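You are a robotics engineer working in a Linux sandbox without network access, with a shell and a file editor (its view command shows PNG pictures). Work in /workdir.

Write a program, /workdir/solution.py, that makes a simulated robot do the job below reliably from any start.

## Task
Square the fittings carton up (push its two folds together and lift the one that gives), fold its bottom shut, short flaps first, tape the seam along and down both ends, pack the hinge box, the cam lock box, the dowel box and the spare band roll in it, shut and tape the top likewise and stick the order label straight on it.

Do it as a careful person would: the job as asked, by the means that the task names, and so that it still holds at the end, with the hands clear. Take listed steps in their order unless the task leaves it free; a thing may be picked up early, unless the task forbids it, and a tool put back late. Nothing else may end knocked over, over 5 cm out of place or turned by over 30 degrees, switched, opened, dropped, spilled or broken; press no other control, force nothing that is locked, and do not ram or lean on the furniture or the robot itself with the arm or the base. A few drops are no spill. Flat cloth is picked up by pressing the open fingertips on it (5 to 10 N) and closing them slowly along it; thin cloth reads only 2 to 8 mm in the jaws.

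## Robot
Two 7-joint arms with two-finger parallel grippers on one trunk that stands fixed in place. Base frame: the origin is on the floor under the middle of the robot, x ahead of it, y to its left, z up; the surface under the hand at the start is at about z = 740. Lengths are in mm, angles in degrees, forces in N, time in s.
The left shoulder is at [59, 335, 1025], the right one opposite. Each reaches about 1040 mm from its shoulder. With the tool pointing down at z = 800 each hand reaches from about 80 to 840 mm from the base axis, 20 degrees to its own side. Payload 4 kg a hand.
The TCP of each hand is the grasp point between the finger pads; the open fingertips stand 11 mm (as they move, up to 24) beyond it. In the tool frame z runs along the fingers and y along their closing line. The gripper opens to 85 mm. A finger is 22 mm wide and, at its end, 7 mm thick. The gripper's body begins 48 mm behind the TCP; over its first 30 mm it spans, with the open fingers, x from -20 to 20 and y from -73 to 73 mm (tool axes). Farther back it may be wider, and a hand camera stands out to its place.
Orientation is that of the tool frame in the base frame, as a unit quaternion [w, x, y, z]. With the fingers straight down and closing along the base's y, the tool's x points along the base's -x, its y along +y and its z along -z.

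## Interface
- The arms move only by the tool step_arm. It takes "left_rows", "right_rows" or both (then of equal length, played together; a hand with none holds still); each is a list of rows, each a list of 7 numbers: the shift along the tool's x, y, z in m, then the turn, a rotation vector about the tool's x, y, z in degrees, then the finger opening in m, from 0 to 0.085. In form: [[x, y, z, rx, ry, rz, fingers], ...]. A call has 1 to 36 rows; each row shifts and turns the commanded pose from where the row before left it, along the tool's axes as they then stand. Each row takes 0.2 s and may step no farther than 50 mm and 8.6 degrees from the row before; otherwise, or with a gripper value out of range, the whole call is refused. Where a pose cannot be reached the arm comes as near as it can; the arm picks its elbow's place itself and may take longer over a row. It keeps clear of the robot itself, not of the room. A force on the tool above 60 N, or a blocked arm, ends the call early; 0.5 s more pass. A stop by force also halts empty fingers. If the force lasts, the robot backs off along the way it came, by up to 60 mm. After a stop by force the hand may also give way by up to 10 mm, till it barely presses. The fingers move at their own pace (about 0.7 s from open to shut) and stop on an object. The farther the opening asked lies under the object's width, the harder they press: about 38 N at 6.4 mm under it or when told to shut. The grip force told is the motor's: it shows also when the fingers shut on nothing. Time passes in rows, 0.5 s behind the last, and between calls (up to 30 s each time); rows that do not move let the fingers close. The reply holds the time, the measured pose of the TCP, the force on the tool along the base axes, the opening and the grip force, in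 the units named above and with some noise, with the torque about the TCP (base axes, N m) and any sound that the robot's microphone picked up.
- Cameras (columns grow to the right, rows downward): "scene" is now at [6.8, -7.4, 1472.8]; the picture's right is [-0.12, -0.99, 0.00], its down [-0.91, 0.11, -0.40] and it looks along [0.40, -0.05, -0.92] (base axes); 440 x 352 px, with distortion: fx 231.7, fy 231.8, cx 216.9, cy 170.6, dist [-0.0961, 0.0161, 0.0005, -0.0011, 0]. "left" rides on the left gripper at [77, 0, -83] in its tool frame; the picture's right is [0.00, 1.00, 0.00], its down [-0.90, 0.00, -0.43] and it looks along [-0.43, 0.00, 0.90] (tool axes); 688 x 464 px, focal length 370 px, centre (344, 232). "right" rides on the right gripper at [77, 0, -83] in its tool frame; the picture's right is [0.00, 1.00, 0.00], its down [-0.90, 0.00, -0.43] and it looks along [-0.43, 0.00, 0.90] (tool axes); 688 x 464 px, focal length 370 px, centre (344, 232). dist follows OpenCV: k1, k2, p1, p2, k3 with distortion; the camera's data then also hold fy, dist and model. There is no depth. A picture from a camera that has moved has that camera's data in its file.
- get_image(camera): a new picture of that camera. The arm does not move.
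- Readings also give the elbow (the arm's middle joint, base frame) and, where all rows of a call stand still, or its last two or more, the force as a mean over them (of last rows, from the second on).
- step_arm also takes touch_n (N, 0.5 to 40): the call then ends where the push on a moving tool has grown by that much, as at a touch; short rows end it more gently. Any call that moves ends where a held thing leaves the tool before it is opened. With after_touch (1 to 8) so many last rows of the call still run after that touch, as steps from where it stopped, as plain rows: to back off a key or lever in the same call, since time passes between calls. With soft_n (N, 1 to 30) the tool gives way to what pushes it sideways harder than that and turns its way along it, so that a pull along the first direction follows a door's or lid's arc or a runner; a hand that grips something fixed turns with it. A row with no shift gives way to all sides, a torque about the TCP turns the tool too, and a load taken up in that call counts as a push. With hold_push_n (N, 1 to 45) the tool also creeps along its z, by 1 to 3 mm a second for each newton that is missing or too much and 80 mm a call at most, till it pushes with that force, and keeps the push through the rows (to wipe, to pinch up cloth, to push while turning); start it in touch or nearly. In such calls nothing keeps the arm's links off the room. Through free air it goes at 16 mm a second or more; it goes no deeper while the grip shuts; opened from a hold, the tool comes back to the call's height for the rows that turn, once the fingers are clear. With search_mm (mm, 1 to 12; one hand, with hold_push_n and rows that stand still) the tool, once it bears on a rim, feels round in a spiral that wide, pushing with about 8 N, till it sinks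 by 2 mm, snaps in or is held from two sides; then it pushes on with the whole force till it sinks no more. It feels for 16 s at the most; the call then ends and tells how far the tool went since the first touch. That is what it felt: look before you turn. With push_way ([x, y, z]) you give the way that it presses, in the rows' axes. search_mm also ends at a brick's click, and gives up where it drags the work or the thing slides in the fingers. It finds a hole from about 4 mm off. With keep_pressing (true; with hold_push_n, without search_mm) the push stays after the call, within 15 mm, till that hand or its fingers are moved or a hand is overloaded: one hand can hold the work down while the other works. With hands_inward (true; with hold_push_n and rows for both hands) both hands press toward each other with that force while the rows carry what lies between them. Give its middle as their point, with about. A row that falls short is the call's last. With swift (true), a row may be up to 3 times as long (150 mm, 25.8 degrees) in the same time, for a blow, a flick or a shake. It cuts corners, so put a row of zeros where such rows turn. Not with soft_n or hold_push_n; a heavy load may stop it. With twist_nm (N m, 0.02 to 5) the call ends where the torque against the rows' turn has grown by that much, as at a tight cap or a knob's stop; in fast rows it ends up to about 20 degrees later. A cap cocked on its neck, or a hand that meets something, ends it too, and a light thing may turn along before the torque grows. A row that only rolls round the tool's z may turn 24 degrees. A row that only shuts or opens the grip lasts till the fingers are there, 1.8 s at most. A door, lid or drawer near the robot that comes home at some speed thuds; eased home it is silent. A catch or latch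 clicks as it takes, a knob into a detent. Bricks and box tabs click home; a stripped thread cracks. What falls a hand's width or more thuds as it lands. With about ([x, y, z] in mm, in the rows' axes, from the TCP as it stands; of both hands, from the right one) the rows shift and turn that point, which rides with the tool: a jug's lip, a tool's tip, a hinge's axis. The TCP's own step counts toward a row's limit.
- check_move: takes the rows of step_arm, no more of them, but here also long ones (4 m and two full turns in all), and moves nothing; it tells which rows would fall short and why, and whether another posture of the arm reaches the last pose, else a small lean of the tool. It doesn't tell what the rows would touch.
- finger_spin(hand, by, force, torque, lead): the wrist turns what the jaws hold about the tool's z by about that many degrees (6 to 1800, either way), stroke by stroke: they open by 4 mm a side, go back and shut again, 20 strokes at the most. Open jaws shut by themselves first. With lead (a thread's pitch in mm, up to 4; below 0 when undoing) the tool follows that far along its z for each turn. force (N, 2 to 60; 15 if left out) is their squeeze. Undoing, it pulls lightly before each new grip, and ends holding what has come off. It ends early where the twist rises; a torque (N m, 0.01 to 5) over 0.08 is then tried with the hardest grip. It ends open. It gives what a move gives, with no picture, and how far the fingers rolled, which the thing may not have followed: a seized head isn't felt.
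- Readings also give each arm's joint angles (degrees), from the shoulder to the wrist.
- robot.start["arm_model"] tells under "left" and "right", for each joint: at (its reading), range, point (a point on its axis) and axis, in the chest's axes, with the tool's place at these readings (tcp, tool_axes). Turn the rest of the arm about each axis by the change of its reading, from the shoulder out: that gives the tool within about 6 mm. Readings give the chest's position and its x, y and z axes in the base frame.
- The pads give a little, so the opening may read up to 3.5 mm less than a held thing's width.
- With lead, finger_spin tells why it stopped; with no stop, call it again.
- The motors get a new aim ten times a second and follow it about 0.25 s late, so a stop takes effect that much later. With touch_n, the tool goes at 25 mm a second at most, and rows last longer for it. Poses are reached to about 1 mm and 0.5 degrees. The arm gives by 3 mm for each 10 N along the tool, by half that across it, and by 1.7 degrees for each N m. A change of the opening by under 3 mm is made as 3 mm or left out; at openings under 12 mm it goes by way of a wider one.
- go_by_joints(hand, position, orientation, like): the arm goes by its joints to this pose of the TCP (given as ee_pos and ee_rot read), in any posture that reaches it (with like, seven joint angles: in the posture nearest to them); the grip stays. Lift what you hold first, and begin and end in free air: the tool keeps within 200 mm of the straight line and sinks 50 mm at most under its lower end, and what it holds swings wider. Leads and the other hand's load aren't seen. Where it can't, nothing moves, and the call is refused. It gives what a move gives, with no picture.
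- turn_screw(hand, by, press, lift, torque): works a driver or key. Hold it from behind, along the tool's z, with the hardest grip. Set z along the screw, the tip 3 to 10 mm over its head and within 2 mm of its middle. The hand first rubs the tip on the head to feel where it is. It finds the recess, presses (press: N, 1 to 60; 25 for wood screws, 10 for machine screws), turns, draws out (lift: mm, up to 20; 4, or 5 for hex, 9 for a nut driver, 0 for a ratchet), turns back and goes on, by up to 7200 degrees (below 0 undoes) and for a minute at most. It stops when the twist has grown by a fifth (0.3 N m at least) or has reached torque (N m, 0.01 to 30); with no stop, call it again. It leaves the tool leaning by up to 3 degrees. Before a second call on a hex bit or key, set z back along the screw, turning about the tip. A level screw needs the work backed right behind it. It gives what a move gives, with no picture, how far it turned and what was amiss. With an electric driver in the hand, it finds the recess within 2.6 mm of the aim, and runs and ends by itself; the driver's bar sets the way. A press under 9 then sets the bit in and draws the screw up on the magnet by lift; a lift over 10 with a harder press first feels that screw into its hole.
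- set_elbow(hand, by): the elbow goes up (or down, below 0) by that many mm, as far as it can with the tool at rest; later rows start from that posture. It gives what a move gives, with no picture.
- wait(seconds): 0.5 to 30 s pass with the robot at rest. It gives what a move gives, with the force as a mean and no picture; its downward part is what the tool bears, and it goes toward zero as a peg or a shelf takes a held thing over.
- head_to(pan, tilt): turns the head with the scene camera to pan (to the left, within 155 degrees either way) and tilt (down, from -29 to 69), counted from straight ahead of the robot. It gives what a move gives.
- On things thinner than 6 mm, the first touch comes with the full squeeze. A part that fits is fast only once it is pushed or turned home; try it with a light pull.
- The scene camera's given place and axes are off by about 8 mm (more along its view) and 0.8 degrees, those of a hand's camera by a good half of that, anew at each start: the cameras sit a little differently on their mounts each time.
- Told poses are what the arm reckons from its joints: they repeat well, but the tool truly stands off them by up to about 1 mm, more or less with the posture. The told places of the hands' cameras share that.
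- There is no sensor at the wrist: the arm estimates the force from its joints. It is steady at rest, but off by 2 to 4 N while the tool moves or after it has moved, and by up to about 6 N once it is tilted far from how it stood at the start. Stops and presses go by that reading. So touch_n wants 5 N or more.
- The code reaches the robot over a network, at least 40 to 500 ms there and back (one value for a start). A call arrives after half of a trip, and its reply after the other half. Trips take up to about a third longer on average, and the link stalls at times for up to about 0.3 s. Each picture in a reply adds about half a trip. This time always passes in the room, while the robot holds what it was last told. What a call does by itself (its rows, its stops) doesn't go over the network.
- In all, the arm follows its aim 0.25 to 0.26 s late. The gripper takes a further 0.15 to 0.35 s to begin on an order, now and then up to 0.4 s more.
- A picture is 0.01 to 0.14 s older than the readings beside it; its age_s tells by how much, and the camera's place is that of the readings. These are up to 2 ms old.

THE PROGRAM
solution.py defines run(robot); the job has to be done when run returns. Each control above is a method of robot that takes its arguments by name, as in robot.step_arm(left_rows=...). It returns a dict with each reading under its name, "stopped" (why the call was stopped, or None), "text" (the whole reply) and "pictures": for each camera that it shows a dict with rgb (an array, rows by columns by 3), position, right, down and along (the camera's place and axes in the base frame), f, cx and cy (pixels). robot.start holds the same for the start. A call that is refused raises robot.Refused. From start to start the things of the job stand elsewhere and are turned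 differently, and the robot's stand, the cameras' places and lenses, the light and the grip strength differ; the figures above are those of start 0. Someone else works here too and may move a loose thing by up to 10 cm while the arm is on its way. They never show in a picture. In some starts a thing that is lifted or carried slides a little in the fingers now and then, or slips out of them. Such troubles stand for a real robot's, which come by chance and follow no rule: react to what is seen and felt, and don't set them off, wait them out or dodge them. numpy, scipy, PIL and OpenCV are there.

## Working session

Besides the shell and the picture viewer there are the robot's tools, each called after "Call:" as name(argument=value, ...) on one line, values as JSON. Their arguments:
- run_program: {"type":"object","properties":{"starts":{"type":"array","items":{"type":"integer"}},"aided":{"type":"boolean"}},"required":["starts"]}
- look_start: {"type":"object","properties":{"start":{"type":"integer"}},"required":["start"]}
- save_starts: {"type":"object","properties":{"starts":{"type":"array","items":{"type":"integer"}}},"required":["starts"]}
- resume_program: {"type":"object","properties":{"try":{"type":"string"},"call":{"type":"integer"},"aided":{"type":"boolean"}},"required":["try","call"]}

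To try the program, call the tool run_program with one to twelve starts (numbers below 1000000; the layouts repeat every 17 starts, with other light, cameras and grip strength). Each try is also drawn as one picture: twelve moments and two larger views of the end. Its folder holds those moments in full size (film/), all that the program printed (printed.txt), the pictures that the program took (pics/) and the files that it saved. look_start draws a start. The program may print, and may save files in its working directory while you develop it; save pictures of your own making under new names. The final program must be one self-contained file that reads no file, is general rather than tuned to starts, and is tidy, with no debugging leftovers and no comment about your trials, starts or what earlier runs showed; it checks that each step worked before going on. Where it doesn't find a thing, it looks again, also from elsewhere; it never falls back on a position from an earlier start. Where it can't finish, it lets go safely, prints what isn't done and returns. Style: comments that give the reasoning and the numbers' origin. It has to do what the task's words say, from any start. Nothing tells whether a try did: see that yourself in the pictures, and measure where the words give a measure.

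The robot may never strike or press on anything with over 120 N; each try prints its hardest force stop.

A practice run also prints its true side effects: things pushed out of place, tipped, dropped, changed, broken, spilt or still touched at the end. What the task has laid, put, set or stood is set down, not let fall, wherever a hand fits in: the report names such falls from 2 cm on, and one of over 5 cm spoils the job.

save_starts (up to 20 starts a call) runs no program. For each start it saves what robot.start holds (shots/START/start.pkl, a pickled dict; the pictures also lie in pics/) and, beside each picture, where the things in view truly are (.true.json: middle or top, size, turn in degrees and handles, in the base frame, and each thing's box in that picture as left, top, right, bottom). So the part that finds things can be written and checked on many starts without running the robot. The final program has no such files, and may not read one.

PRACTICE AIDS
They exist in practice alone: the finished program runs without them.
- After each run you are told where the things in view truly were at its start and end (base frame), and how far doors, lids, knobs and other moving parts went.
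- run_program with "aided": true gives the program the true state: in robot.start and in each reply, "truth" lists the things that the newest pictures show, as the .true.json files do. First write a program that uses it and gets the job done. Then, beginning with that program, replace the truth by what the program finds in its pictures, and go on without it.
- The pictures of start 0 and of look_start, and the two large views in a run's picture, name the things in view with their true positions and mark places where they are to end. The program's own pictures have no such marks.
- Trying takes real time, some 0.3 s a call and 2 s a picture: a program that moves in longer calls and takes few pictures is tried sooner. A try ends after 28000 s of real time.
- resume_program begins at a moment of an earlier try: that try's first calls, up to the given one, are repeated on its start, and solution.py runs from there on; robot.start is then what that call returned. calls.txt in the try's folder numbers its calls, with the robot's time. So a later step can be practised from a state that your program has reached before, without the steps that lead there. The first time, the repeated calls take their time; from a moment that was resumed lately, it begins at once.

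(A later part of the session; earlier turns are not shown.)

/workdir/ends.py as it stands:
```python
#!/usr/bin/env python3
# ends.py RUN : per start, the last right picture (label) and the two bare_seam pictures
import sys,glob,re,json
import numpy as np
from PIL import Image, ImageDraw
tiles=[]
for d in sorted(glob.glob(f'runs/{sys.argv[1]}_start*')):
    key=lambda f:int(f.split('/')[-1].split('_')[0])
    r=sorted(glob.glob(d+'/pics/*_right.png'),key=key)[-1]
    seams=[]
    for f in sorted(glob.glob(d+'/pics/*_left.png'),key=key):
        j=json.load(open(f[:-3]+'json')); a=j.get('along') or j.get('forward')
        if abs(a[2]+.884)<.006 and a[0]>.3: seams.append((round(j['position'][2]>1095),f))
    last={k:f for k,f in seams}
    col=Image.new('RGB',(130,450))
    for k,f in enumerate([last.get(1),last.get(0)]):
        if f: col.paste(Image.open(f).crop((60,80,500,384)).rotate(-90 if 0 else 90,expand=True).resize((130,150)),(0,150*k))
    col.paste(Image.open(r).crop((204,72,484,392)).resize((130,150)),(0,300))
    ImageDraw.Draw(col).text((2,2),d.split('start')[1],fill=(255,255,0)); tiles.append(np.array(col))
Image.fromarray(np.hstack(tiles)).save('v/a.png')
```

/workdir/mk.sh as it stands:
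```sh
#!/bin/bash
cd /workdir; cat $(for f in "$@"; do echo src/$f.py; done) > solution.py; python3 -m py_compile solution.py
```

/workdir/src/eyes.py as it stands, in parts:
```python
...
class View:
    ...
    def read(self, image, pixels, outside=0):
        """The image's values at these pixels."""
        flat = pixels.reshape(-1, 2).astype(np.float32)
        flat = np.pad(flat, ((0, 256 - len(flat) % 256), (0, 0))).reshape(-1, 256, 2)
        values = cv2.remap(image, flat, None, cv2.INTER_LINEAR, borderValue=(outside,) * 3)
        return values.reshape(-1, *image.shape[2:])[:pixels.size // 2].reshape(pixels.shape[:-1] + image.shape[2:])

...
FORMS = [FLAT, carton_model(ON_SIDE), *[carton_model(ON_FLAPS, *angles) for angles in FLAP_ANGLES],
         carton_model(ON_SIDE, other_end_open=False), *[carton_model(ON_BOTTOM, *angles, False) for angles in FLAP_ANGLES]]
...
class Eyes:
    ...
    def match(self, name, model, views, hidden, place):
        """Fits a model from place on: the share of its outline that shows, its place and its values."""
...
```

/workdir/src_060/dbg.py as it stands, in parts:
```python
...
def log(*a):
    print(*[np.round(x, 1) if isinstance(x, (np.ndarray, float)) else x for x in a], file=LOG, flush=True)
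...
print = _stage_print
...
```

```bash
cd /workdir && ./ends.py 061; ls runs/061_start68 | head -8; ls runs/061_start68 | wc -l; df -h /workdir | tail -1; nproc
```

```text
calls.txt
film
film.png
log.txt
o007_car.jpg
o017_fit.jpg
o028_tap.jpg
o031_spa.jpg
73
/dev/vda        252G  3.8G   78G   5% /
2
```

View /workdir/v/a.png

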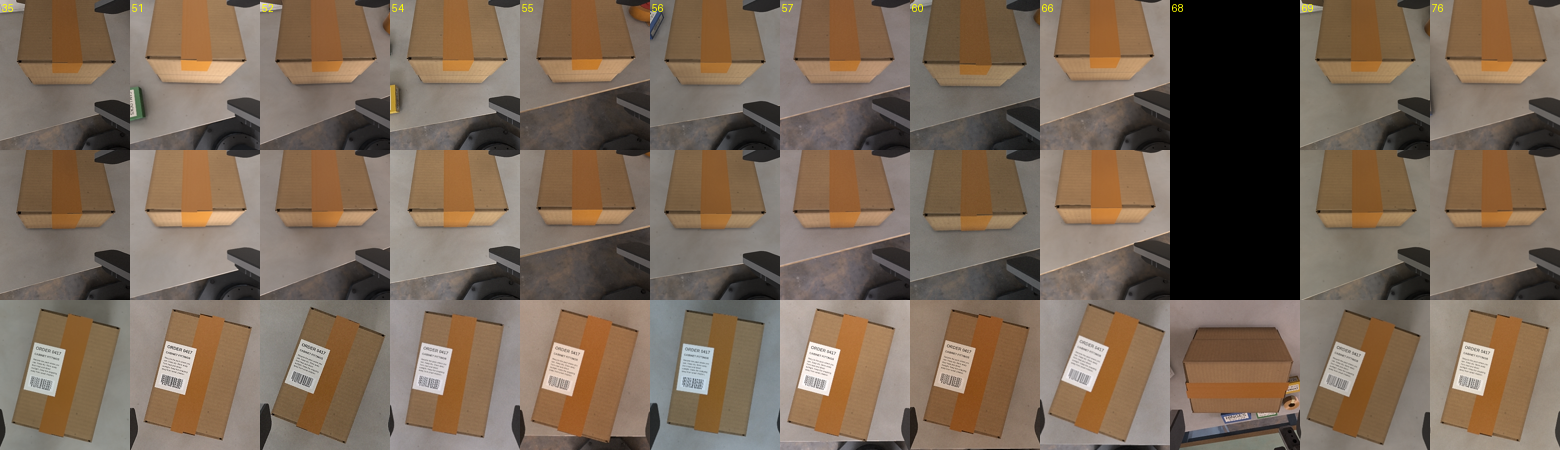

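```bash
cd /workdir && cat > t18.py <<'EOF'
# effect of the smooth penalty on logged carton fits
import re,glob,math,numpy as np
exec(open('src/core.py').read()); exec(open('src/eyes.py').read())
rows=[]
for f in glob.glob('runs/0[56][0-9]_start*/log.txt'):
    if int(f[5:8])<58: continue
    for l in open(f):
        m=re.match(r'\s+see carton (\S+) (\S+) .* form (\d+) \[([^\]]*)\]',l)
        if m and float(m[1])>0:
            k=int(m[3]); v=np.array(m[4].split(),float); M=FORMS[k]
            if len(v)!=len(M.values): continue
            pen=math.exp(-(np.maximum((abs(v-M.values)-2)/M.spread-1,0)**2).sum()/8)
            rows.append((pen,float(m[1]),k,m[2],f[5:-8],v))
rows.sort(key=lambda r:r[0]); print(len(rows))
for r in rows[:28]: print('%.2f'%r[0],*r[1:])
EOF
python3 t18.py
```

```text
1094
0.01 0.7 4 l+r+s 061_start68 [ 2. 80. 76. 73. 78.]
0.01 0.7 4 l+r+s 061_start68 [ 2. 80. 76. 73. 78.]
0.02 0.7 4 l+r+s 061_start68 [ 2. 80. 76. 72. 78.]
0.02 0.8 4 l+r+s 061_start68 [ 2. 80. 76. 72. 78.]
0.02 0.7 4 l+r+s 061_start68 [ 2. 80. 76. 72. 77.]
0.14 0.8 9 l+r+s 061_start56 [-0. 78. 76. 68. 72.]
0.17 0.8 9 l+r+s 061_start56 [-0. 78. 76. 68. 71.]
0.93 0.6 9 l+r+s 061_start56 [ 0. 81. 74. 62. 56.]
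1.00 0.8 1 l+r+s 061_start52 [-2. -2. -1. -1.  2.]
1.00 0.8 1 l+r+s 061_start52 [-2. -2. -1. -2.  2.]
1.00 0.7 1 s 061_start52 [-6. -0. -0.  0. -0.]
1.00 0.8 1 l+r+s 061_start52 [ 2. -2. -0. -2.  1.]
1.00 0.7 1 s 061_start52 [ 2. -0.  0.  0.  1.]
1.00 0.8 2 l+r+s 061_start52 [-0.  0.  2. -1. -0.]
1.00 0.7 3 l+r+s 061_start52 [ 1. 78. 78. -1. -0.]
1.00 0.7 3 s 061_start52 [-1. 78. 78.  1.  0.]
1.00 0.7 3 l+r+s 061_start52 [-0. 78. 78. -0.  0.]
1.00 0.7 3 l+r+s 061_start52 [-2. 78. 78. -3.  2.]
1.00 0.8 4 l+r+s 061_start52 [-1. 82. 73. 53. 54.]
1.00 0.7 5 l+s 061_start52 [-0. 90. 90. 90. 90.]
1.00 0.8 5 l+r+s 061_start52 [-0. 90. 90. 90. 90.]
1.00 0.8 5 s 061_start52 [ 1. 90. 90. 90. 90.]
1.00 0.8 5 l+r+s 061_start52 [-1. 90. 90. 90. 90.]
1.00 0.8 5 s 061_start52 [ 1. 90. 90. 90. 90.]
1.00 0.7 5 l+r+s 061_start52 [-1. 90. 90. 89. 90.]
1.00 0.7 5 s 061_start52 [ 0. 90. 90. 90. 90.]
1.00 0.7 6 l+r+s 061_start52 [ 0. -1. -1. -1.  2.]
1.00 0.8 6 s 061_start52 [0. 0. 0. 0. 1.]
```

```bash
cd /workdir && ./mk.sh core eyes skills job dbg && rm -rf src_062 && cp -r src src_062 && echo ok
```

```text
ok
```

Call:
run_program(starts=[68,56,75,77,78,79,80,81,82,84,87,89], aided=true)

```text
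start 68: the program ran to its end; ended at 1387 s after 573 calls; force stops 0; side effects: none; picture: runs/062_start68/film.png
truly, at the start (base frame, mm): fittings carton middle [473.0, 12.0, 742.0], turned -90.0 degrees; hinge box middle [522.0, 175.0, 757.0], turned -174.0 degrees; fittings carton inside top [431.0, 12.0, 818.0], turned -90.0 degrees; cam lock box middle [488.0, 298.0, 755.0], turned -155.0 degrees; dowel box middle [366.0, 214.0, 756.0], turned -96.0 degrees; spare band roll middle [653.0, 152.0, 751.0], turned -107.0 degrees; order label middle [492.0, -499.0, 815.0], turned -77.0 degrees; red tape gun middle [502.0, -309.0, 769.0], turned 0.0 degrees; fittings carton back wall middle [474.0, -138.0, 751.0], turned to 178.0 degrees (shut 90.0, open 0.0); fittings carton back top flap middle [561.0, -137.0, 751.0], turned to 0.0 degrees (shut 90.0, open 0.0); fittings carton back bottom flap middle [388.0, -139.0, 751.0], turned to 0.0 degrees (shut 90.0, open 0.0); fittings carton left wall middle [473.0, 47.0, 748.0], turned to 2.0 degrees (shut 90.0, open 0.0); fittings carton left top flap middle [555.0, 48.0, 748.0], turned to 0.0 degrees (shut 90.0, open 0.0); fittings carton front top flap middle [560.0, 13.0, 742.0], turned to 0.0 degrees (shut 90.0, open 0.0); fittings carton left bottom flap middle [391.0, 46.0, 748.0], turned to 0.0 degrees (shut 90.0, open 0.0); fittings carton front bottom flap middle [387.0, 11.0, 742.0], turned to 0.0 degrees (shut 90.0, open 0.0)
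truly, at the end (base frame, mm): fittings carton middle [528.0, 235.0, 790.0], turned -15.0 degrees; order label middle [523.0, 203.0, 840.0], turned -106.0 degrees; fittings carton front top flap middle [518.0, 199.0, 838.0], turned to 90.3 degrees (shut 90.0, open 0.0); fittings carton left top flap middle [439.0, 181.0, 834.0], turned to 90.0 degrees (shut 90.0, open 0.0); fittings carton back top flap middle [503.0, 123.0, 838.0], turned to 90.2 degrees (shut 90.0, open 0.0); order label dispenser middle [541.0, -488.0, 777.0], turned -77.0 degrees; fittings carton left wall middle [402.0, 190.0, 790.0], turned to 87.9 degrees (shut 90.0, open 0.0); red tape gun middle [502.0, -307.0, 769.0], turned 0.0 degrees; fittings carton right wall middle [618.0, 131.0, 790.0], turned to 87.9 degrees (shut 90.0, open 0.0); fittings carton back wall middle [493.0, 86.0, 790.0], turned to 92.1 degrees (shut 90.0, open 0.0)
truly, parts that move: fittings carton back wall turns from 90 (shut) to 0 (open) degrees: 178 at the start, 45 to 178 on the way, 92.1 at the end; fittings carton back top flap turns from 90 (shut) to 0 (open) degrees: 0 at the start, -0.6 to 90.5 on the way, 90.2 at the end; fittings carton back bottom flap turns from 90 (shut) to 0 (open) degrees: 0 at the start, 0 to 90.3 on the way, 90 at the end; fittings carton left wall turns from 90 (shut) to 0 (open) degrees: 2 at the start, 2 to 135 on the way, 87.9 at the end; fittings carton left top flap turns from 90 (shut) to 0 (open) degrees: 0 at the start, 0 to 127.5 on the way, 90 at the end; fittings carton front top flap turns from 90 (shut) to 0 (open) degrees: 0 at the start, -1.4 to 90.3 on the way, 90.3 at the end; fittings carton left bottom flap turns from 90 (shut) to 0 (open) degrees: 0 at the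 start, 0 to 126.2 on the way, 89.7 at the end; fittings carton front bottom flap turns from 90 (shut) to 0 (open) degrees: 0 at the start, 0 to 90.5 on the way, 90 at the end
The carton is packed, taped and labelled.

start 56: the program ran to its end; ended at 1276 s after 522 calls; force stops 0; side effects: none; picture: runs/062_start56/film.png
truly, at the start (base frame, mm): fittings carton middle [515.0, 65.0, 742.0], turned -90.0 degrees; hinge box middle [670.0, 341.0, 757.0], turned -20.0 degrees; fittings carton inside top [473.0, 65.0, 818.0], turned -90.0 degrees; cam lock box middle [541.0, 293.0, 755.0], turned 177.0 degrees; dowel box middle [457.0, 289.0, 756.0], turned 104.0 degrees; spare band roll middle [473.0, 387.0, 751.0], turned -56.0 degrees; order label middle [552.0, -450.0, 815.0], turned -90.0 degrees; fittings carton back bottom flap middle [429.0, -85.0, 751.0], turned to 0.0 degrees (shut 90.0, open 0.0); fittings carton back wall middle [515.0, -85.0, 751.0], turned to 178.0 degrees (shut 90.0, open 0.0); fittings carton back top flap middle [601.0, -85.0, 751.0], turned to 0.0 degrees (shut 90.0, open 0.0); fittings carton left wall middle [515.0, 100.0, 748.0], turned to 2.0 degrees (shut 90.0, open 0.0); fittings carton front bottom flap middle [429.0, 65.0, 742.0], turned to 0.0 degrees (shut 90.0, open 0.0); fittings carton left bottom flap middle [433.0, 100.0, 748.0], turned to 0.0 degrees (shut 90.0, open 0.0); fittings carton left top flap middle [597.0, 100.0, 748.0], turned to 0.0 degrees (shut 90.0, open 0.0); red tape gun middle [538.0, -295.0, 769.0], turned 0.0 degrees; fittings carton front top flap middle [601.0, 65.0, 742.0], turned to 0.0 degrees (shut 90.0, open 0.0)
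truly, at the end (base frame, mm): fittings carton middle [543.0, 254.0, 790.0], turned -10.0 degrees; order label middle [540.0, 221.0, 840.0], turned -101.0 degrees; fittings carton front top flap middle [537.0, 217.0, 838.0], turned to 90.3 degrees (shut 90.0, open 0.0); fittings carton left top flap middle [458.0, 191.0, 834.0], turned to 90.0 degrees (shut 90.0, open 0.0); fittings carton back top flap middle [524.0, 141.0, 838.0], turned to 90.2 degrees (shut 90.0, open 0.0); order label dispenser middle [602.0, -450.0, 777.0], turned -90.0 degrees; fittings carton left wall middle [420.0, 198.0, 790.0], turned to 89.7 degrees (shut 90.0, open 0.0); red tape gun middle [540.0, -294.0, 769.0], turned 0.0 degrees; fittings carton back wall middle [517.0, 103.0, 790.0], turned to 90.3 degrees (shut 90.0, open 0.0)
truly, parts that move: fittings carton back bottom flap turns from 90 (shut) to 0 (open) degrees: 0 at the start, 0 to 90.3 on the way, 90 at the end; fittings carton back wall turns from 90 (shut) to 0 (open) degrees: 178 at the start, 45 to 178 on the way, 90.3 at the end; fittings carton back top flap turns from 90 (shut) to 0 (open) degrees: 0 at the start, -1.1 to 90.6 on the way, 90.2 at the end; fittings carton left wall turns from 90 (shut) to 0 (open) degrees: 2 at the start, 2 to 135 on the way, 89.7 at the end; fittings carton front bottom flap turns from 90 (shut) to 0 (open) degrees: 0 at the start, 0 to 90.6 on the way, 90 at the end; fittings carton left bottom flap turns from 90 (shut) to 0 (open) degrees: 0 at the start, 0 to 127.1 on the way, 89.7 at the end; fittings carton left top flap turns from 90 (shut) to 0 (open) degrees: 0 at the start, 0 to 128.8 on the way, 90 at the end; fittings carton front top flap turns from 90 (shut) to 0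 (open) degrees: 0 at the start, -0.8 to 90.3 on the way, 90.3 at the end
The carton is packed, taped and labelled.

start 75: the program ran to its end; ended at 1426 s after 524 calls; force stops 0; side effects: none; picture: runs/062_start75/film.png
truly, at the start (base frame, mm): fittings carton middle [572.0, 152.0, 742.0], turned -93.0 degrees; hinge box middle [675.0, 403.0, 757.0], turned -143.0 degrees; fittings carton inside top [530.0, 154.0, 818.0], turned -93.0 degrees; cam lock box middle [534.0, 429.0, 755.0], turned 67.0 degrees; dowel box middle [538.0, 318.0, 756.0], turned 161.0 degrees; spare band roll middle [861.0, 281.0, 751.0], turned 56.0 degrees; order label middle [546.0, -393.0, 815.0], turned -82.0 degrees; fittings carton back bottom flap middle [478.0, 7.0, 751.0], turned to 0.0 degrees (shut 90.0, open 0.0); fittings carton back wall middle [564.0, 2.0, 751.0], turned to 178.0 degrees (shut 90.0, open 0.0); fittings carton back top flap middle [650.0, -2.0, 751.0], turned to 0.0 degrees (shut 90.0, open 0.0); fittings carton front bottom flap middle [486.0, 157.0, 742.0], turned to 0.0 degrees (shut 90.0, open 0.0); fittings carton left bottom flap middle [492.0, 192.0, 748.0], turned to 0.0 degrees (shut 90.0, open 0.0); fittings carton left wall middle [574.0, 187.0, 748.0], turned to 2.0 degrees (shut 90.0, open 0.0); red tape gun middle [618.0, -245.0, 769.0], turned 0.0 degrees; fittings carton front top flap middle [658.0, 147.0, 742.0], turned to 0.0 degrees (shut 90.0, open 0.0); fittings carton left top flap middle [656.0, 183.0, 748.0], turned to 0.0 degrees (shut 90.0, open 0.0)
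truly, at the end (base frame, mm): fittings carton middle [650.0, 214.0, 790.0], turned -15.0 degrees; order label middle [643.0, 181.0, 840.0], turned -108.0 degrees; order label dispenser middle [596.0, -386.0, 777.0], turned -82.0 degrees; fittings carton left top flap middle [559.0, 158.0, 834.0], turned to 90.0 degrees (shut 90.0, open 0.0); fittings carton front top flap middle [640.0, 177.0, 838.0], turned to 90.3 degrees (shut 90.0, open 0.0); fittings carton left wall middle [522.0, 169.0, 790.0], turned to 90.2 degrees (shut 90.0, open 0.0); red tape gun middle [621.0, -245.0, 769.0], turned 0.0 degrees; fittings carton back top flap middle [620.0, 102.0, 838.0], turned to 90.2 degrees (shut 90.0, open 0.0); fittings carton back wall middle [610.0, 65.0, 790.0], turned to 89.8 degrees (shut 90.0, open 0.0)
truly, parts that move: fittings carton back bottom flap turns from 90 (shut) to 0 (open) degrees: 0 at the start, 0 to 90.3 on the way, 90 at the end; fittings carton back wall turns from 90 (shut) to 0 (open) degrees: 178 at the start, 45 to 178 on the way, 89.8 at the end; fittings carton back top flap turns from 90 (shut) to 0 (open) degrees: 0 at the start, -0.4 to 90.6 on the way, 90.2 at the end; fittings carton front bottom flap turns from 90 (shut) to 0 (open) degrees: 0 at the start, 0 to 90.6 on the way, 90 at the end; fittings carton left bottom flap turns from 90 (shut) to 0 (open) degrees: 0 at the start, 0 to 126.2 on the way, 89.7 at the end; fittings carton left wall turns from 90 (shut) to 0 (open) degrees: 2 at the start, 2 to 135 on the way, 90.2 at the end; fittings carton front top flap turns from 90 (shut) to 0 (open) degrees: 0 at the start, -0.8 to 90.3 on the way, 90.3 at the end; fittings carton left top flap turns from 90 (shut) to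 0 (open) degrees: 0 at the start, 0 to 126.2 on the way, 90 at the end
The carton is packed, taped and labelled.

start 77: the program ran to its end; ended at 1317 s after 498 calls; force stops 0; side effects: none; picture: runs/062_start77/film.png
truly, at the start (base frame, mm): hinge box middle [732.0, 509.0, 757.0], turned 8.0 degrees; fittings carton inside top [643.0, 233.0, 818.0], turned -94.0 degrees; cam lock box middle [624.0, 459.0, 755.0], turned -88.0 degrees; dowel box middle [540.0, 439.0, 756.0], turned -41.0 degrees; spare band roll middle [541.0, 608.0, 751.0], turned -155.0 degrees; order label middle [733.0, -338.0, 815.0], turned -76.0 degrees; fittings carton back bottom flap middle [589.0, 86.0, 751.0], turned to 0.0 degrees (shut 90.0, open 0.0); fittings carton right bottom flap middle [591.0, 51.0, 744.0], turned to -0.0 degrees (shut 90.0, open 0.0); fittings carton left bottom flap middle [605.0, 271.0, 748.0], turned to 0.0 degrees (shut 90.0, open 0.0); fittings carton front bottom flap middle [599.0, 236.0, 742.0], turned to 0.0 degrees (shut 90.0, open 0.0); fittings carton back wall middle [675.0, 81.0, 751.0], turned to 178.0 degrees (shut 90.0, open 0.0); fittings carton left wall middle [687.0, 265.0, 748.0], turned to 2.0 degrees (shut 90.0, open 0.0)
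truly, at the end (base frame, mm): fittings carton middle [639.0, 234.0, 790.0], turned -15.0 degrees; order label middle [633.0, 201.0, 840.0], turned -106.0 degrees; fittings carton left top flap middle [548.0, 179.0, 834.0], turned to 90.0 degrees (shut 90.0, open 0.0); fittings carton front top flap middle [629.0, 197.0, 838.0], turned to 90.3 degrees (shut 90.0, open 0.0); fittings carton left wall middle [511.0, 189.0, 790.0], turned to 90.1 degrees (shut 90.0, open 0.0); fittings carton back top flap middle [609.0, 123.0, 838.0], turned to 90.2 degrees (shut 90.0, open 0.0); red tape gun middle [667.0, -150.0, 769.0], turned -8.0 degrees; order label dispenser middle [782.0, -326.0, 777.0], turned -76.0 degrees; fittings carton back wall middle [599.0, 86.0, 790.0], turned to 89.9 degrees (shut 90.0, open 0.0)
truly, parts that move: fittings carton back bottom flap turns from 90 (shut) to 0 (open) degrees: 0 at the start, 0 to 90.3 on the way, 90 at the end; fittings carton right bottom flap turns from 90 (shut) to 0 (open) degrees: -0 at the start, -0 to 124.5 on the way, 89.7 at the end; fittings carton left bottom flap turns from 90 (shut) to 0 (open) degrees: 0 at the start, 0 to 130 on the way, 89.7 at the end; fittings carton front bottom flap turns from 90 (shut) to 0 (open) degrees: 0 at the start, 0 to 90.6 on the way, 90 at the end; fittings carton back wall turns from 90 (shut) to 0 (open) degrees: 178 at the start, 45 to 178 on the way, 89.9 at the end; fittings carton left wall turns from 90 (shut) to 0 (open) degrees: 2 at the start, 2 to 135 on the way, 90.1 at the end; fittings carton left top flap turns from 90 (shut) to 0 (open) degrees: 0 at the start, 0 to 129.1 on the way, 90 at the end; fittings carton back top flap turns from 90 (shut) to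 0 (open) degrees: 0 at the start, -0.7 to 90.6 on the way, 90.2 at the end
The carton is packed, taped and labelled.

start 78: the program ran to its end; ended at 1423 s after 538 calls; force stops 0; side effects: none; picture: runs/062_start78/film.png
truly, at the start (base frame, mm): fittings carton middle [565.0, 115.0, 742.0], turned -90.0 degrees; hinge box middle [520.0, 476.0, 757.0], turned -166.0 degrees; fittings carton inside top [523.0, 115.0, 818.0], turned -90.0 degrees; cam lock box middle [757.0, 216.0, 755.0], turned 80.0 degrees; dowel box middle [703.0, 437.0, 756.0], turned 179.0 degrees; spare band roll middle [425.0, 279.0, 751.0], turned -145.0 degrees; order label middle [602.0, -400.0, 815.0], turned -90.0 degrees; fittings carton back bottom flap middle [479.0, -35.0, 751.0], turned to 0.0 degrees (shut 90.0, open 0.0); fittings carton back wall middle [565.0, -35.0, 751.0], turned to 178.0 degrees (shut 90.0, open 0.0); fittings carton front bottom flap middle [479.0, 115.0, 742.0], turned to 0.0 degrees (shut 90.0, open 0.0); fittings carton back top flap middle [651.0, -35.0, 751.0], turned to 0.0 degrees (shut 90.0, open 0.0); fittings carton left bottom flap middle [483.0, 150.0, 748.0], turned to 0.0 degrees (shut 90.0, open 0.0); fittings carton left wall middle [565.0, 150.0, 748.0], turned to 2.0 degrees (shut 90.0, open 0.0); red tape gun middle [589.0, -245.0, 769.0], turned 0.0 degrees; fittings carton left top flap middle [647.0, 150.0, 748.0], turned to 0.0 degrees (shut 90.0, open 0.0); fittings carton front top flap middle [651.0, 115.0, 742.0], turned to 0.0 degrees (shut 90.0, open 0.0)
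truly, at the end (base frame, mm): fittings carton middle [616.0, 293.0, 790.0], turned -20.0 degrees; order label middle [608.0, 260.0, 840.0], turned -112.0 degrees; fittings carton left top flap middle [523.0, 246.0, 834.0], turned to 90.0 degrees (shut 90.0, open 0.0); fittings carton front top flap middle [603.0, 257.0, 838.0], turned to 90.3 degrees (shut 90.0, open 0.0); fittings carton left wall middle [487.0, 258.0, 790.0], turned to 88.4 degrees (shut 90.0, open 0.0); fittings carton back top flap middle [580.0, 183.0, 838.0], turned to 90.2 degrees (shut 90.0, open 0.0); order label dispenser middle [652.0, -400.0, 777.0], turned -90.0 degrees; red tape gun middle [587.0, -246.0, 769.0], turned 0.0 degrees; fittings carton back wall middle [567.0, 147.0, 790.0], turned to 91.6 degrees (shut 90.0, open 0.0); fittings carton right wall middle [697.0, 181.0, 790.0], turned to 88.4 degrees (shut 90.0, open 0.0)
truly, parts that move: fittings carton back bottom flap turns from 90 (shut) to 0 (open) degrees: 0 at the start, 0 to 90.3 on the way, 90 at the end; fittings carton back wall turns from 90 (shut) to 0 (open) degrees: 178 at the start, 45 to 178 on the way, 91.6 at the end; fittings carton front bottom flap turns from 90 (shut) to 0 (open) degrees: 0 at the start, 0 to 90.5 on the way, 90 at the end; fittings carton back top flap turns from 90 (shut) to 0 (open) degrees: 0 at the start, -0.6 to 90.5 on the way, 90.2 at the end; fittings carton left bottom flap turns from 90 (shut) to 0 (open) degrees: 0 at the start, 0 to 123.3 on the way, 89.7 at the end; fittings carton left wall turns from 90 (shut) to 0 (open) degrees: 2 at the start, 2 to 135 on the way, 88.4 at the end; fittings carton left top flap turns from 90 (shut) to 0 (open) degrees: 0 at the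 start, 0 to 128 on the way, 90 at the end; fittings carton front top flap turns from 90 (shut) to 0 (open) degrees: 0 at the start, -0.5 to 90.3 on the way, 90.3 at the end
The carton is packed, taped and labelled.

start 79: the program ran to its end; ended at 1414 s after 503 calls; force stops 0; side effects: none; picture: runs/062_start79/film.png
truly, at the start (base frame, mm): fittings carton middle [631.0, 148.0, 742.0], turned -89.0 degrees; hinge box middle [779.0, 408.0, 757.0], turned 142.0 degrees; fittings carton inside top [589.0, 148.0, 818.0], turned -89.0 degrees; cam lock box middle [645.0, 463.0, 755.0], turned -108.0 degrees; dowel box middle [577.0, 328.0, 756.0], turned 143.0 degrees; spare band roll middle [497.0, 513.0, 751.0], turned 25.0 degrees; order label middle [698.0, -332.0, 815.0], turned -94.0 degrees; fittings carton back bottom flap middle [547.0, -3.0, 751.0], turned to 0.0 degrees (shut 90.0, open 0.0); fittings carton right bottom flap middle [551.0, -38.0, 744.0], turned to -0.0 degrees (shut 90.0, open 0.0); fittings carton front bottom flap middle [544.0, 147.0, 742.0], turned to 0.0 degrees (shut 90.0, open 0.0); fittings carton left bottom flap middle [548.0, 182.0, 748.0], turned to 0.0 degrees (shut 90.0, open 0.0); fittings carton back wall middle [633.0, -2.0, 751.0], turned to 178.0 degrees (shut 90.0, open 0.0); fittings carton left wall middle [630.0, 183.0, 748.0], turned to 2.0 degrees (shut 90.0, open 0.0); red tape gun middle [647.0, -178.0, 769.0], turned -4.0 degrees; fittings carton back top flap middle [720.0, 0.0, 751.0], turned to 0.0 degrees (shut 90.0, open 0.0); fittings carton front top flap middle [717.0, 150.0, 742.0], turned to 0.0 degrees (shut 90.0, open 0.0)
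truly, at the end (base frame, mm): fittings carton middle [639.0, 233.0, 790.0], turned -15.0 degrees; order label middle [632.0, 201.0, 840.0], turned -106.0 degrees; fittings carton left top flap middle [547.0, 178.0, 834.0], turned to 90.0 degrees (shut 90.0, open 0.0); fittings carton front top flap middle [629.0, 196.0, 838.0], turned to 90.3 degrees (shut 90.0, open 0.0); fittings carton left wall middle [510.0, 189.0, 790.0], turned to 90.2 degrees (shut 90.0, open 0.0); fittings carton back top flap middle [607.0, 122.0, 838.0], turned to 90.2 degrees (shut 90.0, open 0.0); red tape gun middle [651.0, -176.0, 769.0], turned -4.0 degrees; order label dispenser middle [748.0, -335.0, 777.0], turned -94.0 degrees; fittings carton back wall middle [597.0, 85.0, 790.0], turned to 89.8 degrees (shut 90.0, open 0.0)
truly, parts that move: fittings carton back bottom flap turns from 90 (shut) to 0 (open) degrees: 0 at the start, 0 to 90.3 on the way, 90 at the end; fittings carton right bottom flap turns from 90 (shut) to 0 (open) degrees: -0 at the start, -0 to 134.8 on the way, 89.7 at the end; fittings carton front bottom flap turns from 90 (shut) to 0 (open) degrees: 0 at the start, 0 to 90.6 on the way, 90 at the end; fittings carton left bottom flap turns from 90 (shut) to 0 (open) degrees: 0 at the start, 0 to 121.8 on the way, 89.7 at the end; fittings carton back wall turns from 90 (shut) to 0 (open) degrees: 178 at the start, 45 to 178 on the way, 89.8 at the end; fittings carton left wall turns from 90 (shut) to 0 (open) degrees: 2 at the start, 2 to 135 on the way, 90.2 at the end; fittings carton back top flap turns from 90 (shut) to 0 (open) degrees: 0 at the start, -0.9 to 90.6 on the way, 90.2 at the end; fittings carton front top flap turns from 90 (shut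) to 0 (open) degrees: 0 at the start, -1.1 to 90.3 on the way, 90.3 at the end
The carton is packed, taped and labelled.

start 80: the program ran to its end; ended at 1476 s after 558 calls; force stops 0; side effects: none; picture: runs/062_start80/film.png
truly, at the start (base frame, mm): fittings carton middle [515.0, 65.0, 742.0], turned -90.0 degrees; hinge box middle [687.0, 256.0, 757.0], turned 19.0 degrees; fittings carton inside top [473.0, 65.0, 818.0], turned -90.0 degrees; cam lock box middle [399.0, 284.0, 755.0], turned -126.0 degrees; dowel box middle [501.0, 453.0, 756.0], turned -93.0 degrees; spare band roll middle [591.0, 345.0, 751.0], turned -175.0 degrees; order label middle [552.0, -450.0, 815.0], turned -90.0 degrees; fittings carton back bottom flap middle [429.0, -85.0, 751.0], turned to 0.0 degrees (shut 90.0, open 0.0); fittings carton back wall middle [515.0, -85.0, 751.0], turned to 178.0 degrees (shut 90.0, open 0.0); fittings carton back top flap middle [601.0, -85.0, 751.0], turned to 0.0 degrees (shut 90.0, open 0.0); fittings carton front bottom flap middle [429.0, 65.0, 742.0], turned to 0.0 degrees (shut 90.0, open 0.0); fittings carton left bottom flap middle [433.0, 100.0, 748.0], turned to 0.0 degrees (shut 90.0, open 0.0); fittings carton left wall middle [515.0, 100.0, 748.0], turned to 2.0 degrees (shut 90.0, open 0.0); fittings carton front top flap middle [601.0, 65.0, 742.0], turned to 0.0 degrees (shut 90.0, open 0.0); fittings carton left top flap middle [597.0, 100.0, 748.0], turned to 0.0 degrees (shut 90.0, open 0.0); red tape gun middle [538.0, -295.0, 769.0], turned 0.0 degrees
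truly, at the end (base frame, mm): fittings carton middle [550.0, 233.0, 790.0], turned -15.0 degrees; order label middle [541.0, 200.0, 840.0], turned -105.0 degrees; fittings carton front top flap middle [540.0, 196.0, 838.0], turned to 90.3 degrees (shut 90.0, open 0.0); fittings carton left top flap middle [459.0, 178.0, 834.0], turned to 90.0 degrees (shut 90.0, open 0.0); fittings carton back top flap middle [520.0, 121.0, 838.0], turned to 90.2 degrees (shut 90.0, open 0.0); order label dispenser middle [602.0, -450.0, 777.0], turned -90.0 degrees; red tape gun middle [544.0, -292.0, 769.0], turned 0.0 degrees; fittings carton left wall middle [422.0, 187.0, 790.0], turned to 89.9 degrees (shut 90.0, open 0.0); fittings carton back wall middle [510.0, 84.0, 790.0], turned to 90.1 degrees (shut 90.0, open 0.0)
truly, parts that move: fittings carton back bottom flap turns from 90 (shut) to 0 (open) degrees: 0 at the start, 0 to 90.3 on the way, 90 at the end; fittings carton back wall turns from 90 (shut) to 0 (open) degrees: 178 at the start, 45 to 178 on the way, 90.1 at the end; fittings carton back top flap turns from 90 (shut) to 0 (open) degrees: 0 at the start, -0.8 to 90.6 on the way, 90.2 at the end; fittings carton front bottom flap turns from 90 (shut) to 0 (open) degrees: 0 at the start, 0 to 90.6 on the way, 90 at the end; fittings carton left bottom flap turns from 90 (shut) to 0 (open) degrees: 0 at the start, 0 to 125.5 on the way, 89.7 at the end; fittings carton left wall turns from 90 (shut) to 0 (open) degrees: 2 at the start, 2 to 135 on the way, 89.9 at the end; fittings carton front top flap turns from 90 (shut) to 0 (open) degrees: 0 at the start, -0.7 to 90.3 on the way, 90.3 at the end; fittings carton left top flap turns from 90 (shut) to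 0 (open) degrees: 0 at the start, 0 to 127.2 on the way, 90 at the end
Trying to pack it and fold the short top flaps: the spare band roll slipped out of the fingers.
The carton is packed, taped and labelled.

start 81: the program ran to its end; ended at 1223 s after 555 calls; force stops 0; side effects: pk gun on the floor; picture: runs/062_start81/film.png
truly, at the start (base frame, mm): fittings carton middle [662.0, 140.0, 742.0], turned -75.0 degrees; hinge box middle [662.0, 331.0, 757.0], turned 22.0 degrees; fittings carton inside top [621.0, 129.0, 818.0], turned -75.0 degrees; cam lock box middle [483.0, 297.0, 755.0], turned 66.0 degrees; dowel box middle [502.0, 419.0, 756.0], turned -105.0 degrees; spare band roll middle [772.0, 480.0, 751.0], turned -138.0 degrees; order label middle [675.0, -428.0, 815.0], turned -95.0 degrees; fittings carton back bottom flap middle [617.0, -27.0, 751.0], turned to 0.0 degrees (shut 90.0, open 0.0); fittings carton left bottom flap middle [573.0, 153.0, 748.0], turned to 0.0 degrees (shut 90.0, open 0.0); fittings carton right bottom flap middle [629.0, -60.0, 744.0], turned to -0.0 degrees (shut 90.0, open 0.0); fittings carton front bottom flap middle [578.0, 118.0, 742.0], turned to 0.0 degrees (shut 90.0, open 0.0); fittings carton left wall middle [653.0, 174.0, 748.0], turned to 2.0 degrees (shut 90.0, open 0.0); red tape gun middle [608.0, -249.0, 769.0], turned -7.0 degrees; fittings carton back wall middle [700.0, -5.0, 751.0], turned to 178.0 degrees (shut 90.0, open 0.0)
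truly, at the end (base frame, mm): fittings carton middle [644.0, 212.0, 790.0], turned -20.0 degrees; cam lock box middle [683.0, 169.0, 762.0], turned -20.0 degrees; spare band roll middle [655.0, 100.0, 758.0], turned 22.0 degrees; order label middle [675.0, -428.0, 815.0], turned -95.0 degrees; fittings carton front top flap middle [634.0, 183.0, 861.0], turned to 52.9 degrees (shut 90.0, open 0.0); fittings carton left top flap middle [548.0, 165.0, 836.0], turned to 87.6 degrees (shut 90.0, open 0.0); fittings carton left wall middle [512.0, 179.0, 790.0], turned to 90.4 degrees (shut 90.0, open 0.0); fittings carton back top flap middle [600.0, 97.0, 861.0], turned to 52.9 degrees (shut 90.0, open 0.0); order label dispenser middle [725.0, -432.0, 777.0], turned -95.0 degrees; fittings carton right top flap middle [686.0, 115.0, 836.0], turned to 87.6 degrees (shut 90.0, open 0.0); fittings carton back wall middle [590.0, 68.0, 790.0], turned to 89.6 degrees (shut 90.0, open 0.0); fittings carton back bottom flap middle [603.0, 104.0, 742.0], turned to 90.0 degrees (shut 90.0, open 0.0)
truly, parts that move: fittings carton back bottom flap turns from 90 (shut) to 0 (open) degrees: 0 at the start, 0 to 90.3 on the way, 90 at the end; fittings carton left bottom flap turns from 90 (shut) to 0 (open) degrees: 0 at the start, 0 to 127.2 on the way, 89.7 at the end; fittings carton right bottom flap turns from 90 (shut) to 0 (open) degrees: -0 at the start, -0 to 128.4 on the way, 89.7 at the end; fittings carton front bottom flap turns from 90 (shut) to 0 (open) degrees: 0 at the start, 0 to 90.5 on the way, 90 at the end; fittings carton left wall turns from 90 (shut) to 0 (open) degrees: 2 at the start, 2 to 135 on the way, 90.4 at the end; fittings carton back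 wall turns from 90 (shut) to 0 (open) degrees: 178 at the start, 45 to 178 on the way, 89.6 at the end; fittings carton left top flap turns from 90 (shut) to 0 (open) degrees: 0 at the start, 0 to 128.5 on the way, 87.6 at the end; fittings carton front top flap turns from 90 (shut) to 0 (open) degrees: 0 at the start, -0.8 to 90.3 on the way, 52.9 at the end
Trying to square the carton up: the cam lock box slipped out of the fingers.
Trying to tape the top: the tape gun slipped out of the fingers.
Trying to tape the top: the tape gun is not in sight.
Trying to tape the top: the tape gun is not in sight.
Trying to tape the top: the tape gun is not in sight.
Trying to tape the top: the tape gun is not in sight.
Trying to tape the top: the tape gun is not in sight.
Not done: tape the top; stick the label on.

start 82: the program ran to its end; ended at 1361 s after 576 calls; force stops 0; side effects: none; picture: runs/062_start82/film.png
truly, at the start (base frame, mm): fittings carton middle [570.0, 76.0, 742.0], turned -84.0 degrees; hinge box middle [712.0, 394.0, 757.0], turned -81.0 degrees; fittings carton inside top [528.0, 71.0, 818.0], turned -84.0 degrees; cam lock box middle [598.0, 311.0, 755.0], turned 38.0 degrees; dowel box middle [488.0, 248.0, 756.0], turned -120.0 degrees; spare band roll middle [506.0, 470.0, 751.0], turned -22.0 degrees; order label middle [654.0, -426.0, 815.0], turned -108.0 degrees; fittings carton back bottom flap middle [499.0, -82.0, 751.0], turned to 0.0 degrees (shut 90.0, open 0.0); fittings carton back wall middle [585.0, -73.0, 751.0], turned to 178.0 degrees (shut 90.0, open 0.0); red tape gun middle [573.0, -271.0, 769.0], turned -5.0 degrees; fittings carton back top flap middle [671.0, -65.0, 751.0], turned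 to 0.0 degrees (shut 90.0, open 0.0); fittings carton front bottom flap middle [484.0, 67.0, 742.0], turned to 0.0 degrees (shut 90.0, open 0.0); fittings carton left bottom flap middle [484.0, 102.0, 748.0], turned to 0.0 degrees (shut 90.0, open 0.0); fittings carton left wall middle [566.0, 111.0, 748.0], turned to 2.0 degrees (shut 90.0, open 0.0); fittings carton front top flap middle [656.0, 84.0, 742.0], turned to 0.0 degrees (shut 90.0, open 0.0); fittings carton left top flap middle [648.0, 119.0, 748.0], turned to 0.0 degrees (shut 90.0, open 0.0)
truly, at the end (base frame, mm): fittings carton middle [657.0, 192.0, 790.0], turned -20.0 degrees; order label middle [646.0, 161.0, 840.0], turned -113.0 degrees; fittings carton left top flap middle [560.0, 144.0, 834.0], turned to 90.0 degrees (shut 90.0, open 0.0); red tape gun middle [577.0, -271.0, 769.0], turned -6.0 degrees; fittings carton front top flap middle [644.0, 156.0, 838.0], turned to 90.3 degrees (shut 90.0, open 0.0); fittings carton left wall middle [524.0, 158.0, 790.0], turned to 91.3 degrees (shut 90.0, open 0.0); order label dispenser middle [702.0, -442.0, 777.0], turned -108.0 degrees; fittings carton back top flap middle [615.0, 84.0, 838.0], turned to 90.2 degrees (shut 90.0, open 0.0); fittings carton back wall middle [602.0, 48.0, 790.0], turned to 88.7 degrees (shut 90.0, open 0.0)
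truly, parts that move: fittings carton back bottom flap turns from 90 (shut) to 0 (open) degrees: 0 at the start, 0 to 90.3 on the way, 90 at the end; fittings carton back wall turns from 90 (shut) to 0 (open) degrees: 178 at the start, 45 to 178 on the way, 88.7 at the end; fittings carton back top flap turns from 90 (shut) to 0 (open) degrees: 0 at the start, -0.5 to 90.5 on the way, 90.2 at the end; fittings carton front bottom flap turns from 90 (shut) to 0 (open) degrees: 0 at the start, 0 to 90.5 on the way, 90 at the end; fittings carton left bottom flap turns from 90 (shut) to 0 (open) degrees: 0 at the start, 0 to 124.4 on the way, 89.7 at the end; fittings carton left wall turns from 90 (shut) to 0 (open) degrees: 2 at the start, 2 to 135 on the way, 91.3 at the end; fittings carton front top flap turns from 90 (shut) to 0 (open) degrees: 0 at the start, -1.1 to 90.3 on the way, 90.3 at the end; fittings carton left top flap turns from 90 (shut) to 0 (open) degrees: 0 at the start, 0 to 125.5 on the way, 90 at the end
Trying to tape the top: the carton is not as expected.
Trying to tape the top: the carton is not as expected.
Trying to tape the top: the carton is not as expected.
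The carton is packed, taped and labelled.

start 84: the program ran to its end; ended at 1679 s after 615 calls; force stops 0; side effects: none; picture: runs/062_start84/film.png
truly, at the start (base frame, mm): fittings carton middle [468.0, 90.0, 742.0], turned -96.0 degrees; hinge box middle [650.0, 325.0, 757.0], turned 80.0 degrees; fittings carton inside top [427.0, 95.0, 818.0], turned -96.0 degrees; cam lock box middle [494.0, 353.0, 755.0], turned -93.0 degrees; dowel box middle [401.0, 311.0, 756.0], turned -26.0 degrees; spare band roll middle [453.0, 476.0, 751.0], turned 177.0 degrees; order label middle [472.0, -420.0, 815.0], turned -97.0 degrees; fittings carton back bottom flap middle [367.0, -50.0, 751.0], turned to 0.0 degrees (shut 90.0, open 0.0); fittings carton back wall middle [453.0, -59.0, 751.0], turned to 178.0 degrees (shut 90.0, open 0.0); fittings carton front bottom flap middle [383.0, 99.0, 742.0], turned to 0.0 degrees (shut 90.0, open 0.0); fittings carton back top flap middle [539.0, -68.0, 751.0], turned to 0.0 degrees (shut 90.0, open 0.0); fittings carton left bottom flap middle [390.0, 134.0, 748.0], turned to 0.0 degrees (shut 90.0, open 0.0); fittings carton left wall middle [472.0, 125.0, 748.0], turned to 2.0 degrees (shut 90.0, open 0.0); fittings carton front top flap middle [554.0, 82.0, 742.0], turned to 0.0 degrees (shut 90.0, open 0.0); fittings carton left top flap middle [554.0, 117.0, 748.0], turned to 0.0 degrees (shut 90.0, open 0.0); red tape gun middle [539.0, -265.0, 769.0], turned -6.0 degrees
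truly, at the end (base frame, mm): fittings carton middle [574.0, 233.0, 790.0], turned -15.0 degrees; order label middle [567.0, 202.0, 840.0], turned -105.0 degrees; fittings carton front top flap middle [565.0, 196.0, 838.0], turned to 90.3 degrees (shut 90.0, open 0.0); fittings carton left top flap middle [484.0, 178.0, 834.0], turned to 90.0 degrees (shut 90.0, open 0.0); order label dispenser middle [522.0, -427.0, 777.0], turned -97.0 degrees; red tape gun middle [537.0, -267.0, 769.0], turned -6.0 degrees; fittings carton left wall middle [447.0, 187.0, 790.0], turned to 89.7 degrees (shut 90.0, open 0.0); fittings carton back top flap middle [545.0, 122.0, 838.0], turned to 90.2 degrees (shut 90.0, open 0.0); fittings carton back wall middle [536.0, 85.0, 790.0], turned to 90.3 degrees (shut 90.0, open 0.0)
truly, parts that move: fittings carton back bottom flap turns from 90 (shut) to 0 (open) degrees: 0 at the start, 0 to 90.3 on the way, 90 at the end; fittings carton back wall turns from 90 (shut) to 0 (open) degrees: 178 at the start, 45 to 178 on the way, 90.3 at the end; fittings carton front bottom flap turns from 90 (shut) to 0 (open) degrees: 0 at the start, 0 to 90.6 on the way, 90 at the end; fittings carton back top flap turns from 90 (shut) to 0 (open) degrees: 0 at the start, -0.7 to 90.6 on the way, 90.2 at the end; fittings carton left bottom flap turns from 90 (shut) to 0 (open) degrees: 0 at the start, 0 to 125.7 on the way, 89.7 at the end; fittings carton left wall turns from 90 (shut) to 0 (open) degrees: 2 at the start, 2 to 135 on the way, 89.7 at the end; fittings carton front top flap turns from 90 (shut) to 0 (open) degrees: 0 at the start, -0.9 to 90.3 on the way, 90.3 at the end; fittings carton left top flap turns from 90 (shut)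 to 0 (open) degrees: 0 at the start, 0 to 128 on the way, 90 at the end
Trying to square the carton up: the hinge box slipped out of the fingers.
Trying to pack it and fold the short top flaps: the dowel box slipped out of the fingers.
Trying to tape the top: the tape gun slipped out of the fingers.
The carton is packed, taped and labelled.

start 87: the program ran to its end; ended at 1310 s after 510 calls; force stops 0; side effects: none; picture: runs/062_start87/film.png
truly, at the start (base frame, mm): fittings carton middle [661.0, 174.0, 742.0], turned -95.0 degrees; hinge box middle [649.0, 375.0, 757.0], turned -96.0 degrees; fittings carton inside top [619.0, 178.0, 818.0], turned -95.0 degrees; cam lock box middle [791.0, 460.0, 755.0], turned 112.0 degrees; dowel box middle [611.0, 512.0, 756.0], turned -57.0 degrees; spare band roll middle [550.0, 367.0, 751.0], turned 25.0 degrees; order label middle [584.0, -328.0, 815.0], turned -91.0 degrees; fittings carton back bottom flap middle [563.0, 32.0, 751.0], turned to 0.0 degrees (shut 90.0, open 0.0); fittings carton left bottom flap middle [582.0, 216.0, 748.0], turned to 0.0 degrees (shut 90.0, open 0.0); fittings carton back wall middle [649.0, 25.0, 751.0], turned to 178.0 degrees (shut 90.0, open 0.0); fittings carton front bottom flap middle [575.0, 182.0, 742.0], turned to 0.0 degrees (shut 90.0, open 0.0); red tape gun middle [650.0, -158.0, 769.0], turned -7.0 degrees
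truly, at the end (base frame, mm): fittings carton middle [638.0, 234.0, 790.0], turned -15.0 degrees; order label middle [631.0, 202.0, 840.0], turned -105.0 degrees; fittings carton left top flap middle [546.0, 178.0, 834.0], turned to 90.0 degrees (shut 90.0, open 0.0); order label dispenser middle [634.0, -329.0, 777.0], turned -91.0 degrees; fittings carton front top flap middle [628.0, 197.0, 838.0], turned to 90.3 degrees (shut 90.0, open 0.0); fittings carton left wall middle [510.0, 189.0, 790.0], turned to 90.6 degrees (shut 90.0, open 0.0); fittings carton back top flap middle [607.0, 123.0, 838.0], turned to 90.2 degrees (shut 90.0, open 0.0); red tape gun middle [651.0, -159.0, 769.0], turned -7.0 degrees; fittings carton back wall middle [597.0, 86.0, 790.0], turned to 89.4 degrees (shut 90.0, open 0.0)
truly, parts that move: fittings carton back bottom flap turns from 90 (shut) to 0 (open) degrees: 0 at the start, 0 to 90.3 on the way, 90 at the end; fittings carton left bottom flap turns from 90 (shut) to 0 (open) degrees: 0 at the start, 0 to 127.9 on the way, 89.7 at the end; fittings carton back wall turns from 90 (shut) to 0 (open) degrees: 178 at the start, 45 to 178 on the way, 89.4 at the end; fittings carton front bottom flap turns from 90 (shut) to 0 (open) degrees: 0 at the start, 0 to 90.5 on the way, 90 at the end; fittings carton left wall turns from 90 (shut) to 0 (open) degrees: 2 at the start, 2 to 135 on the way, 90.6 at the end; fittings carton left top flap turns from 90 (shut) to 0 (open) degrees: 0 at the start, 0 to 126.4 on the way, 90 at the end; fittings carton back top flap turns from 90 (shut) to 0 (open) degrees: 0 at the start, -0.6 to 90.6 on the way, 90.2 at the end; fittings carton front top flap turns from 90 (shut) to 0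 (open) degrees: 0 at the start, -1.1 to 90.3 on the way, 90.3 at the end
The carton is packed, taped and labelled.

start 89: the program ran to its end; ended at 1346 s after 494 calls; force stops 0; side effects: none; picture: runs/062_start89/film.png
truly, at the start (base frame, mm): fittings carton middle [629.0, 211.0, 742.0], turned -83.0 degrees; hinge box middle [844.0, 366.0, 757.0], turned -37.0 degrees; fittings carton inside top [587.0, 206.0, 818.0], turned -83.0 degrees; cam lock box middle [747.0, 531.0, 755.0], turned 127.0 degrees; dowel box middle [624.0, 387.0, 756.0], turned -2.0 degrees; spare band roll middle [651.0, 558.0, 751.0], turned 14.0 degrees; order label middle [643.0, -290.0, 815.0], turned -121.0 degrees; fittings carton back bottom flap middle [561.0, 52.0, 751.0], turned to 0.0 degrees (shut 90.0, open 0.0); fittings carton right bottom flap middle [569.0, 18.0, 744.0], turned to -0.0 degrees (shut 90.0, open 0.0); fittings carton back wall middle [647.0, 62.0, 751.0], turned to 178.0 degrees (shut 90.0, open 0.0); fittings carton front bottom flap middle [544.0, 201.0, 742.0], turned to 0.0 degrees (shut 90.0, open 0.0); fittings carton left bottom flap middle [543.0, 236.0, 748.0], turned to 0.0 degrees (shut 90.0, open 0.0); fittings carton left wall middle [625.0, 246.0, 748.0], turned to 2.0 degrees (shut 90.0, open 0.0); fittings carton left top flap middle [707.0, 256.0, 748.0], turned to 0.0 degrees (shut 90.0, open 0.0)
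truly, at the end (base frame, mm): fittings carton middle [654.0, 214.0, 790.0], turned -15.0 degrees; order label middle [646.0, 178.0, 840.0], turned -104.0 degrees; order label dispenser middle [686.0, -316.0, 777.0], turned -121.0 degrees; fittings carton left top flap middle [563.0, 159.0, 834.0], turned to 90.0 degrees (shut 90.0, open 0.0); fittings carton front top flap middle [644.0, 177.0, 838.0], turned to 90.3 degrees (shut 90.0, open 0.0); fittings carton left wall middle [526.0, 168.0, 790.0], turned to 89.8 degrees (shut 90.0, open 0.0); fittings carton back top flap middle [624.0, 102.0, 838.0], turned to 90.2 degrees (shut 90.0, open 0.0); red tape gun middle [710.0, -133.0, 769.0], turned -3.0 degrees
truly, parts that move: fittings carton back bottom flap turns from 90 (shut) to 0 (open) degrees: 0 at the start, 0 to 90.3 on the way, 90 at the end; fittings carton right bottom flap turns from 90 (shut) to 0 (open) degrees: -0 at the start, -0 to 130.4 on the way, 89.7 at the end; fittings carton back wall turns from 90 (shut) to 0 (open) degrees: 178 at the start, 45 to 178 on the way, 90.2 at the end; fittings carton front bottom flap turns from 90 (shut) to 0 (open) degrees: 0 at the start, 0 to 90.6 on the way, 90 at the end; fittings carton left bottom flap turns from 90 (shut) to 0 (open) degrees: 0 at the start, 0 to 122.5 on the way, 89.7 at the end; fittings carton left wall turns from 90 (shut) to 0 (open) degrees: 2 at the start, 2 to 135 on the way, 89.8 at the end; fittings carton left top flap turns from 90 (shut) to 0 (open) degrees: 0 at the start, 0 to 125 on the way, 90 at the end; fittings carton front top flap turns from 90 (shut) to 0 (open) degrees: 0 at the start, -0.7 to 90.3 on the way, 90.3 at the end
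The carton is packed, taped and labelled.
```

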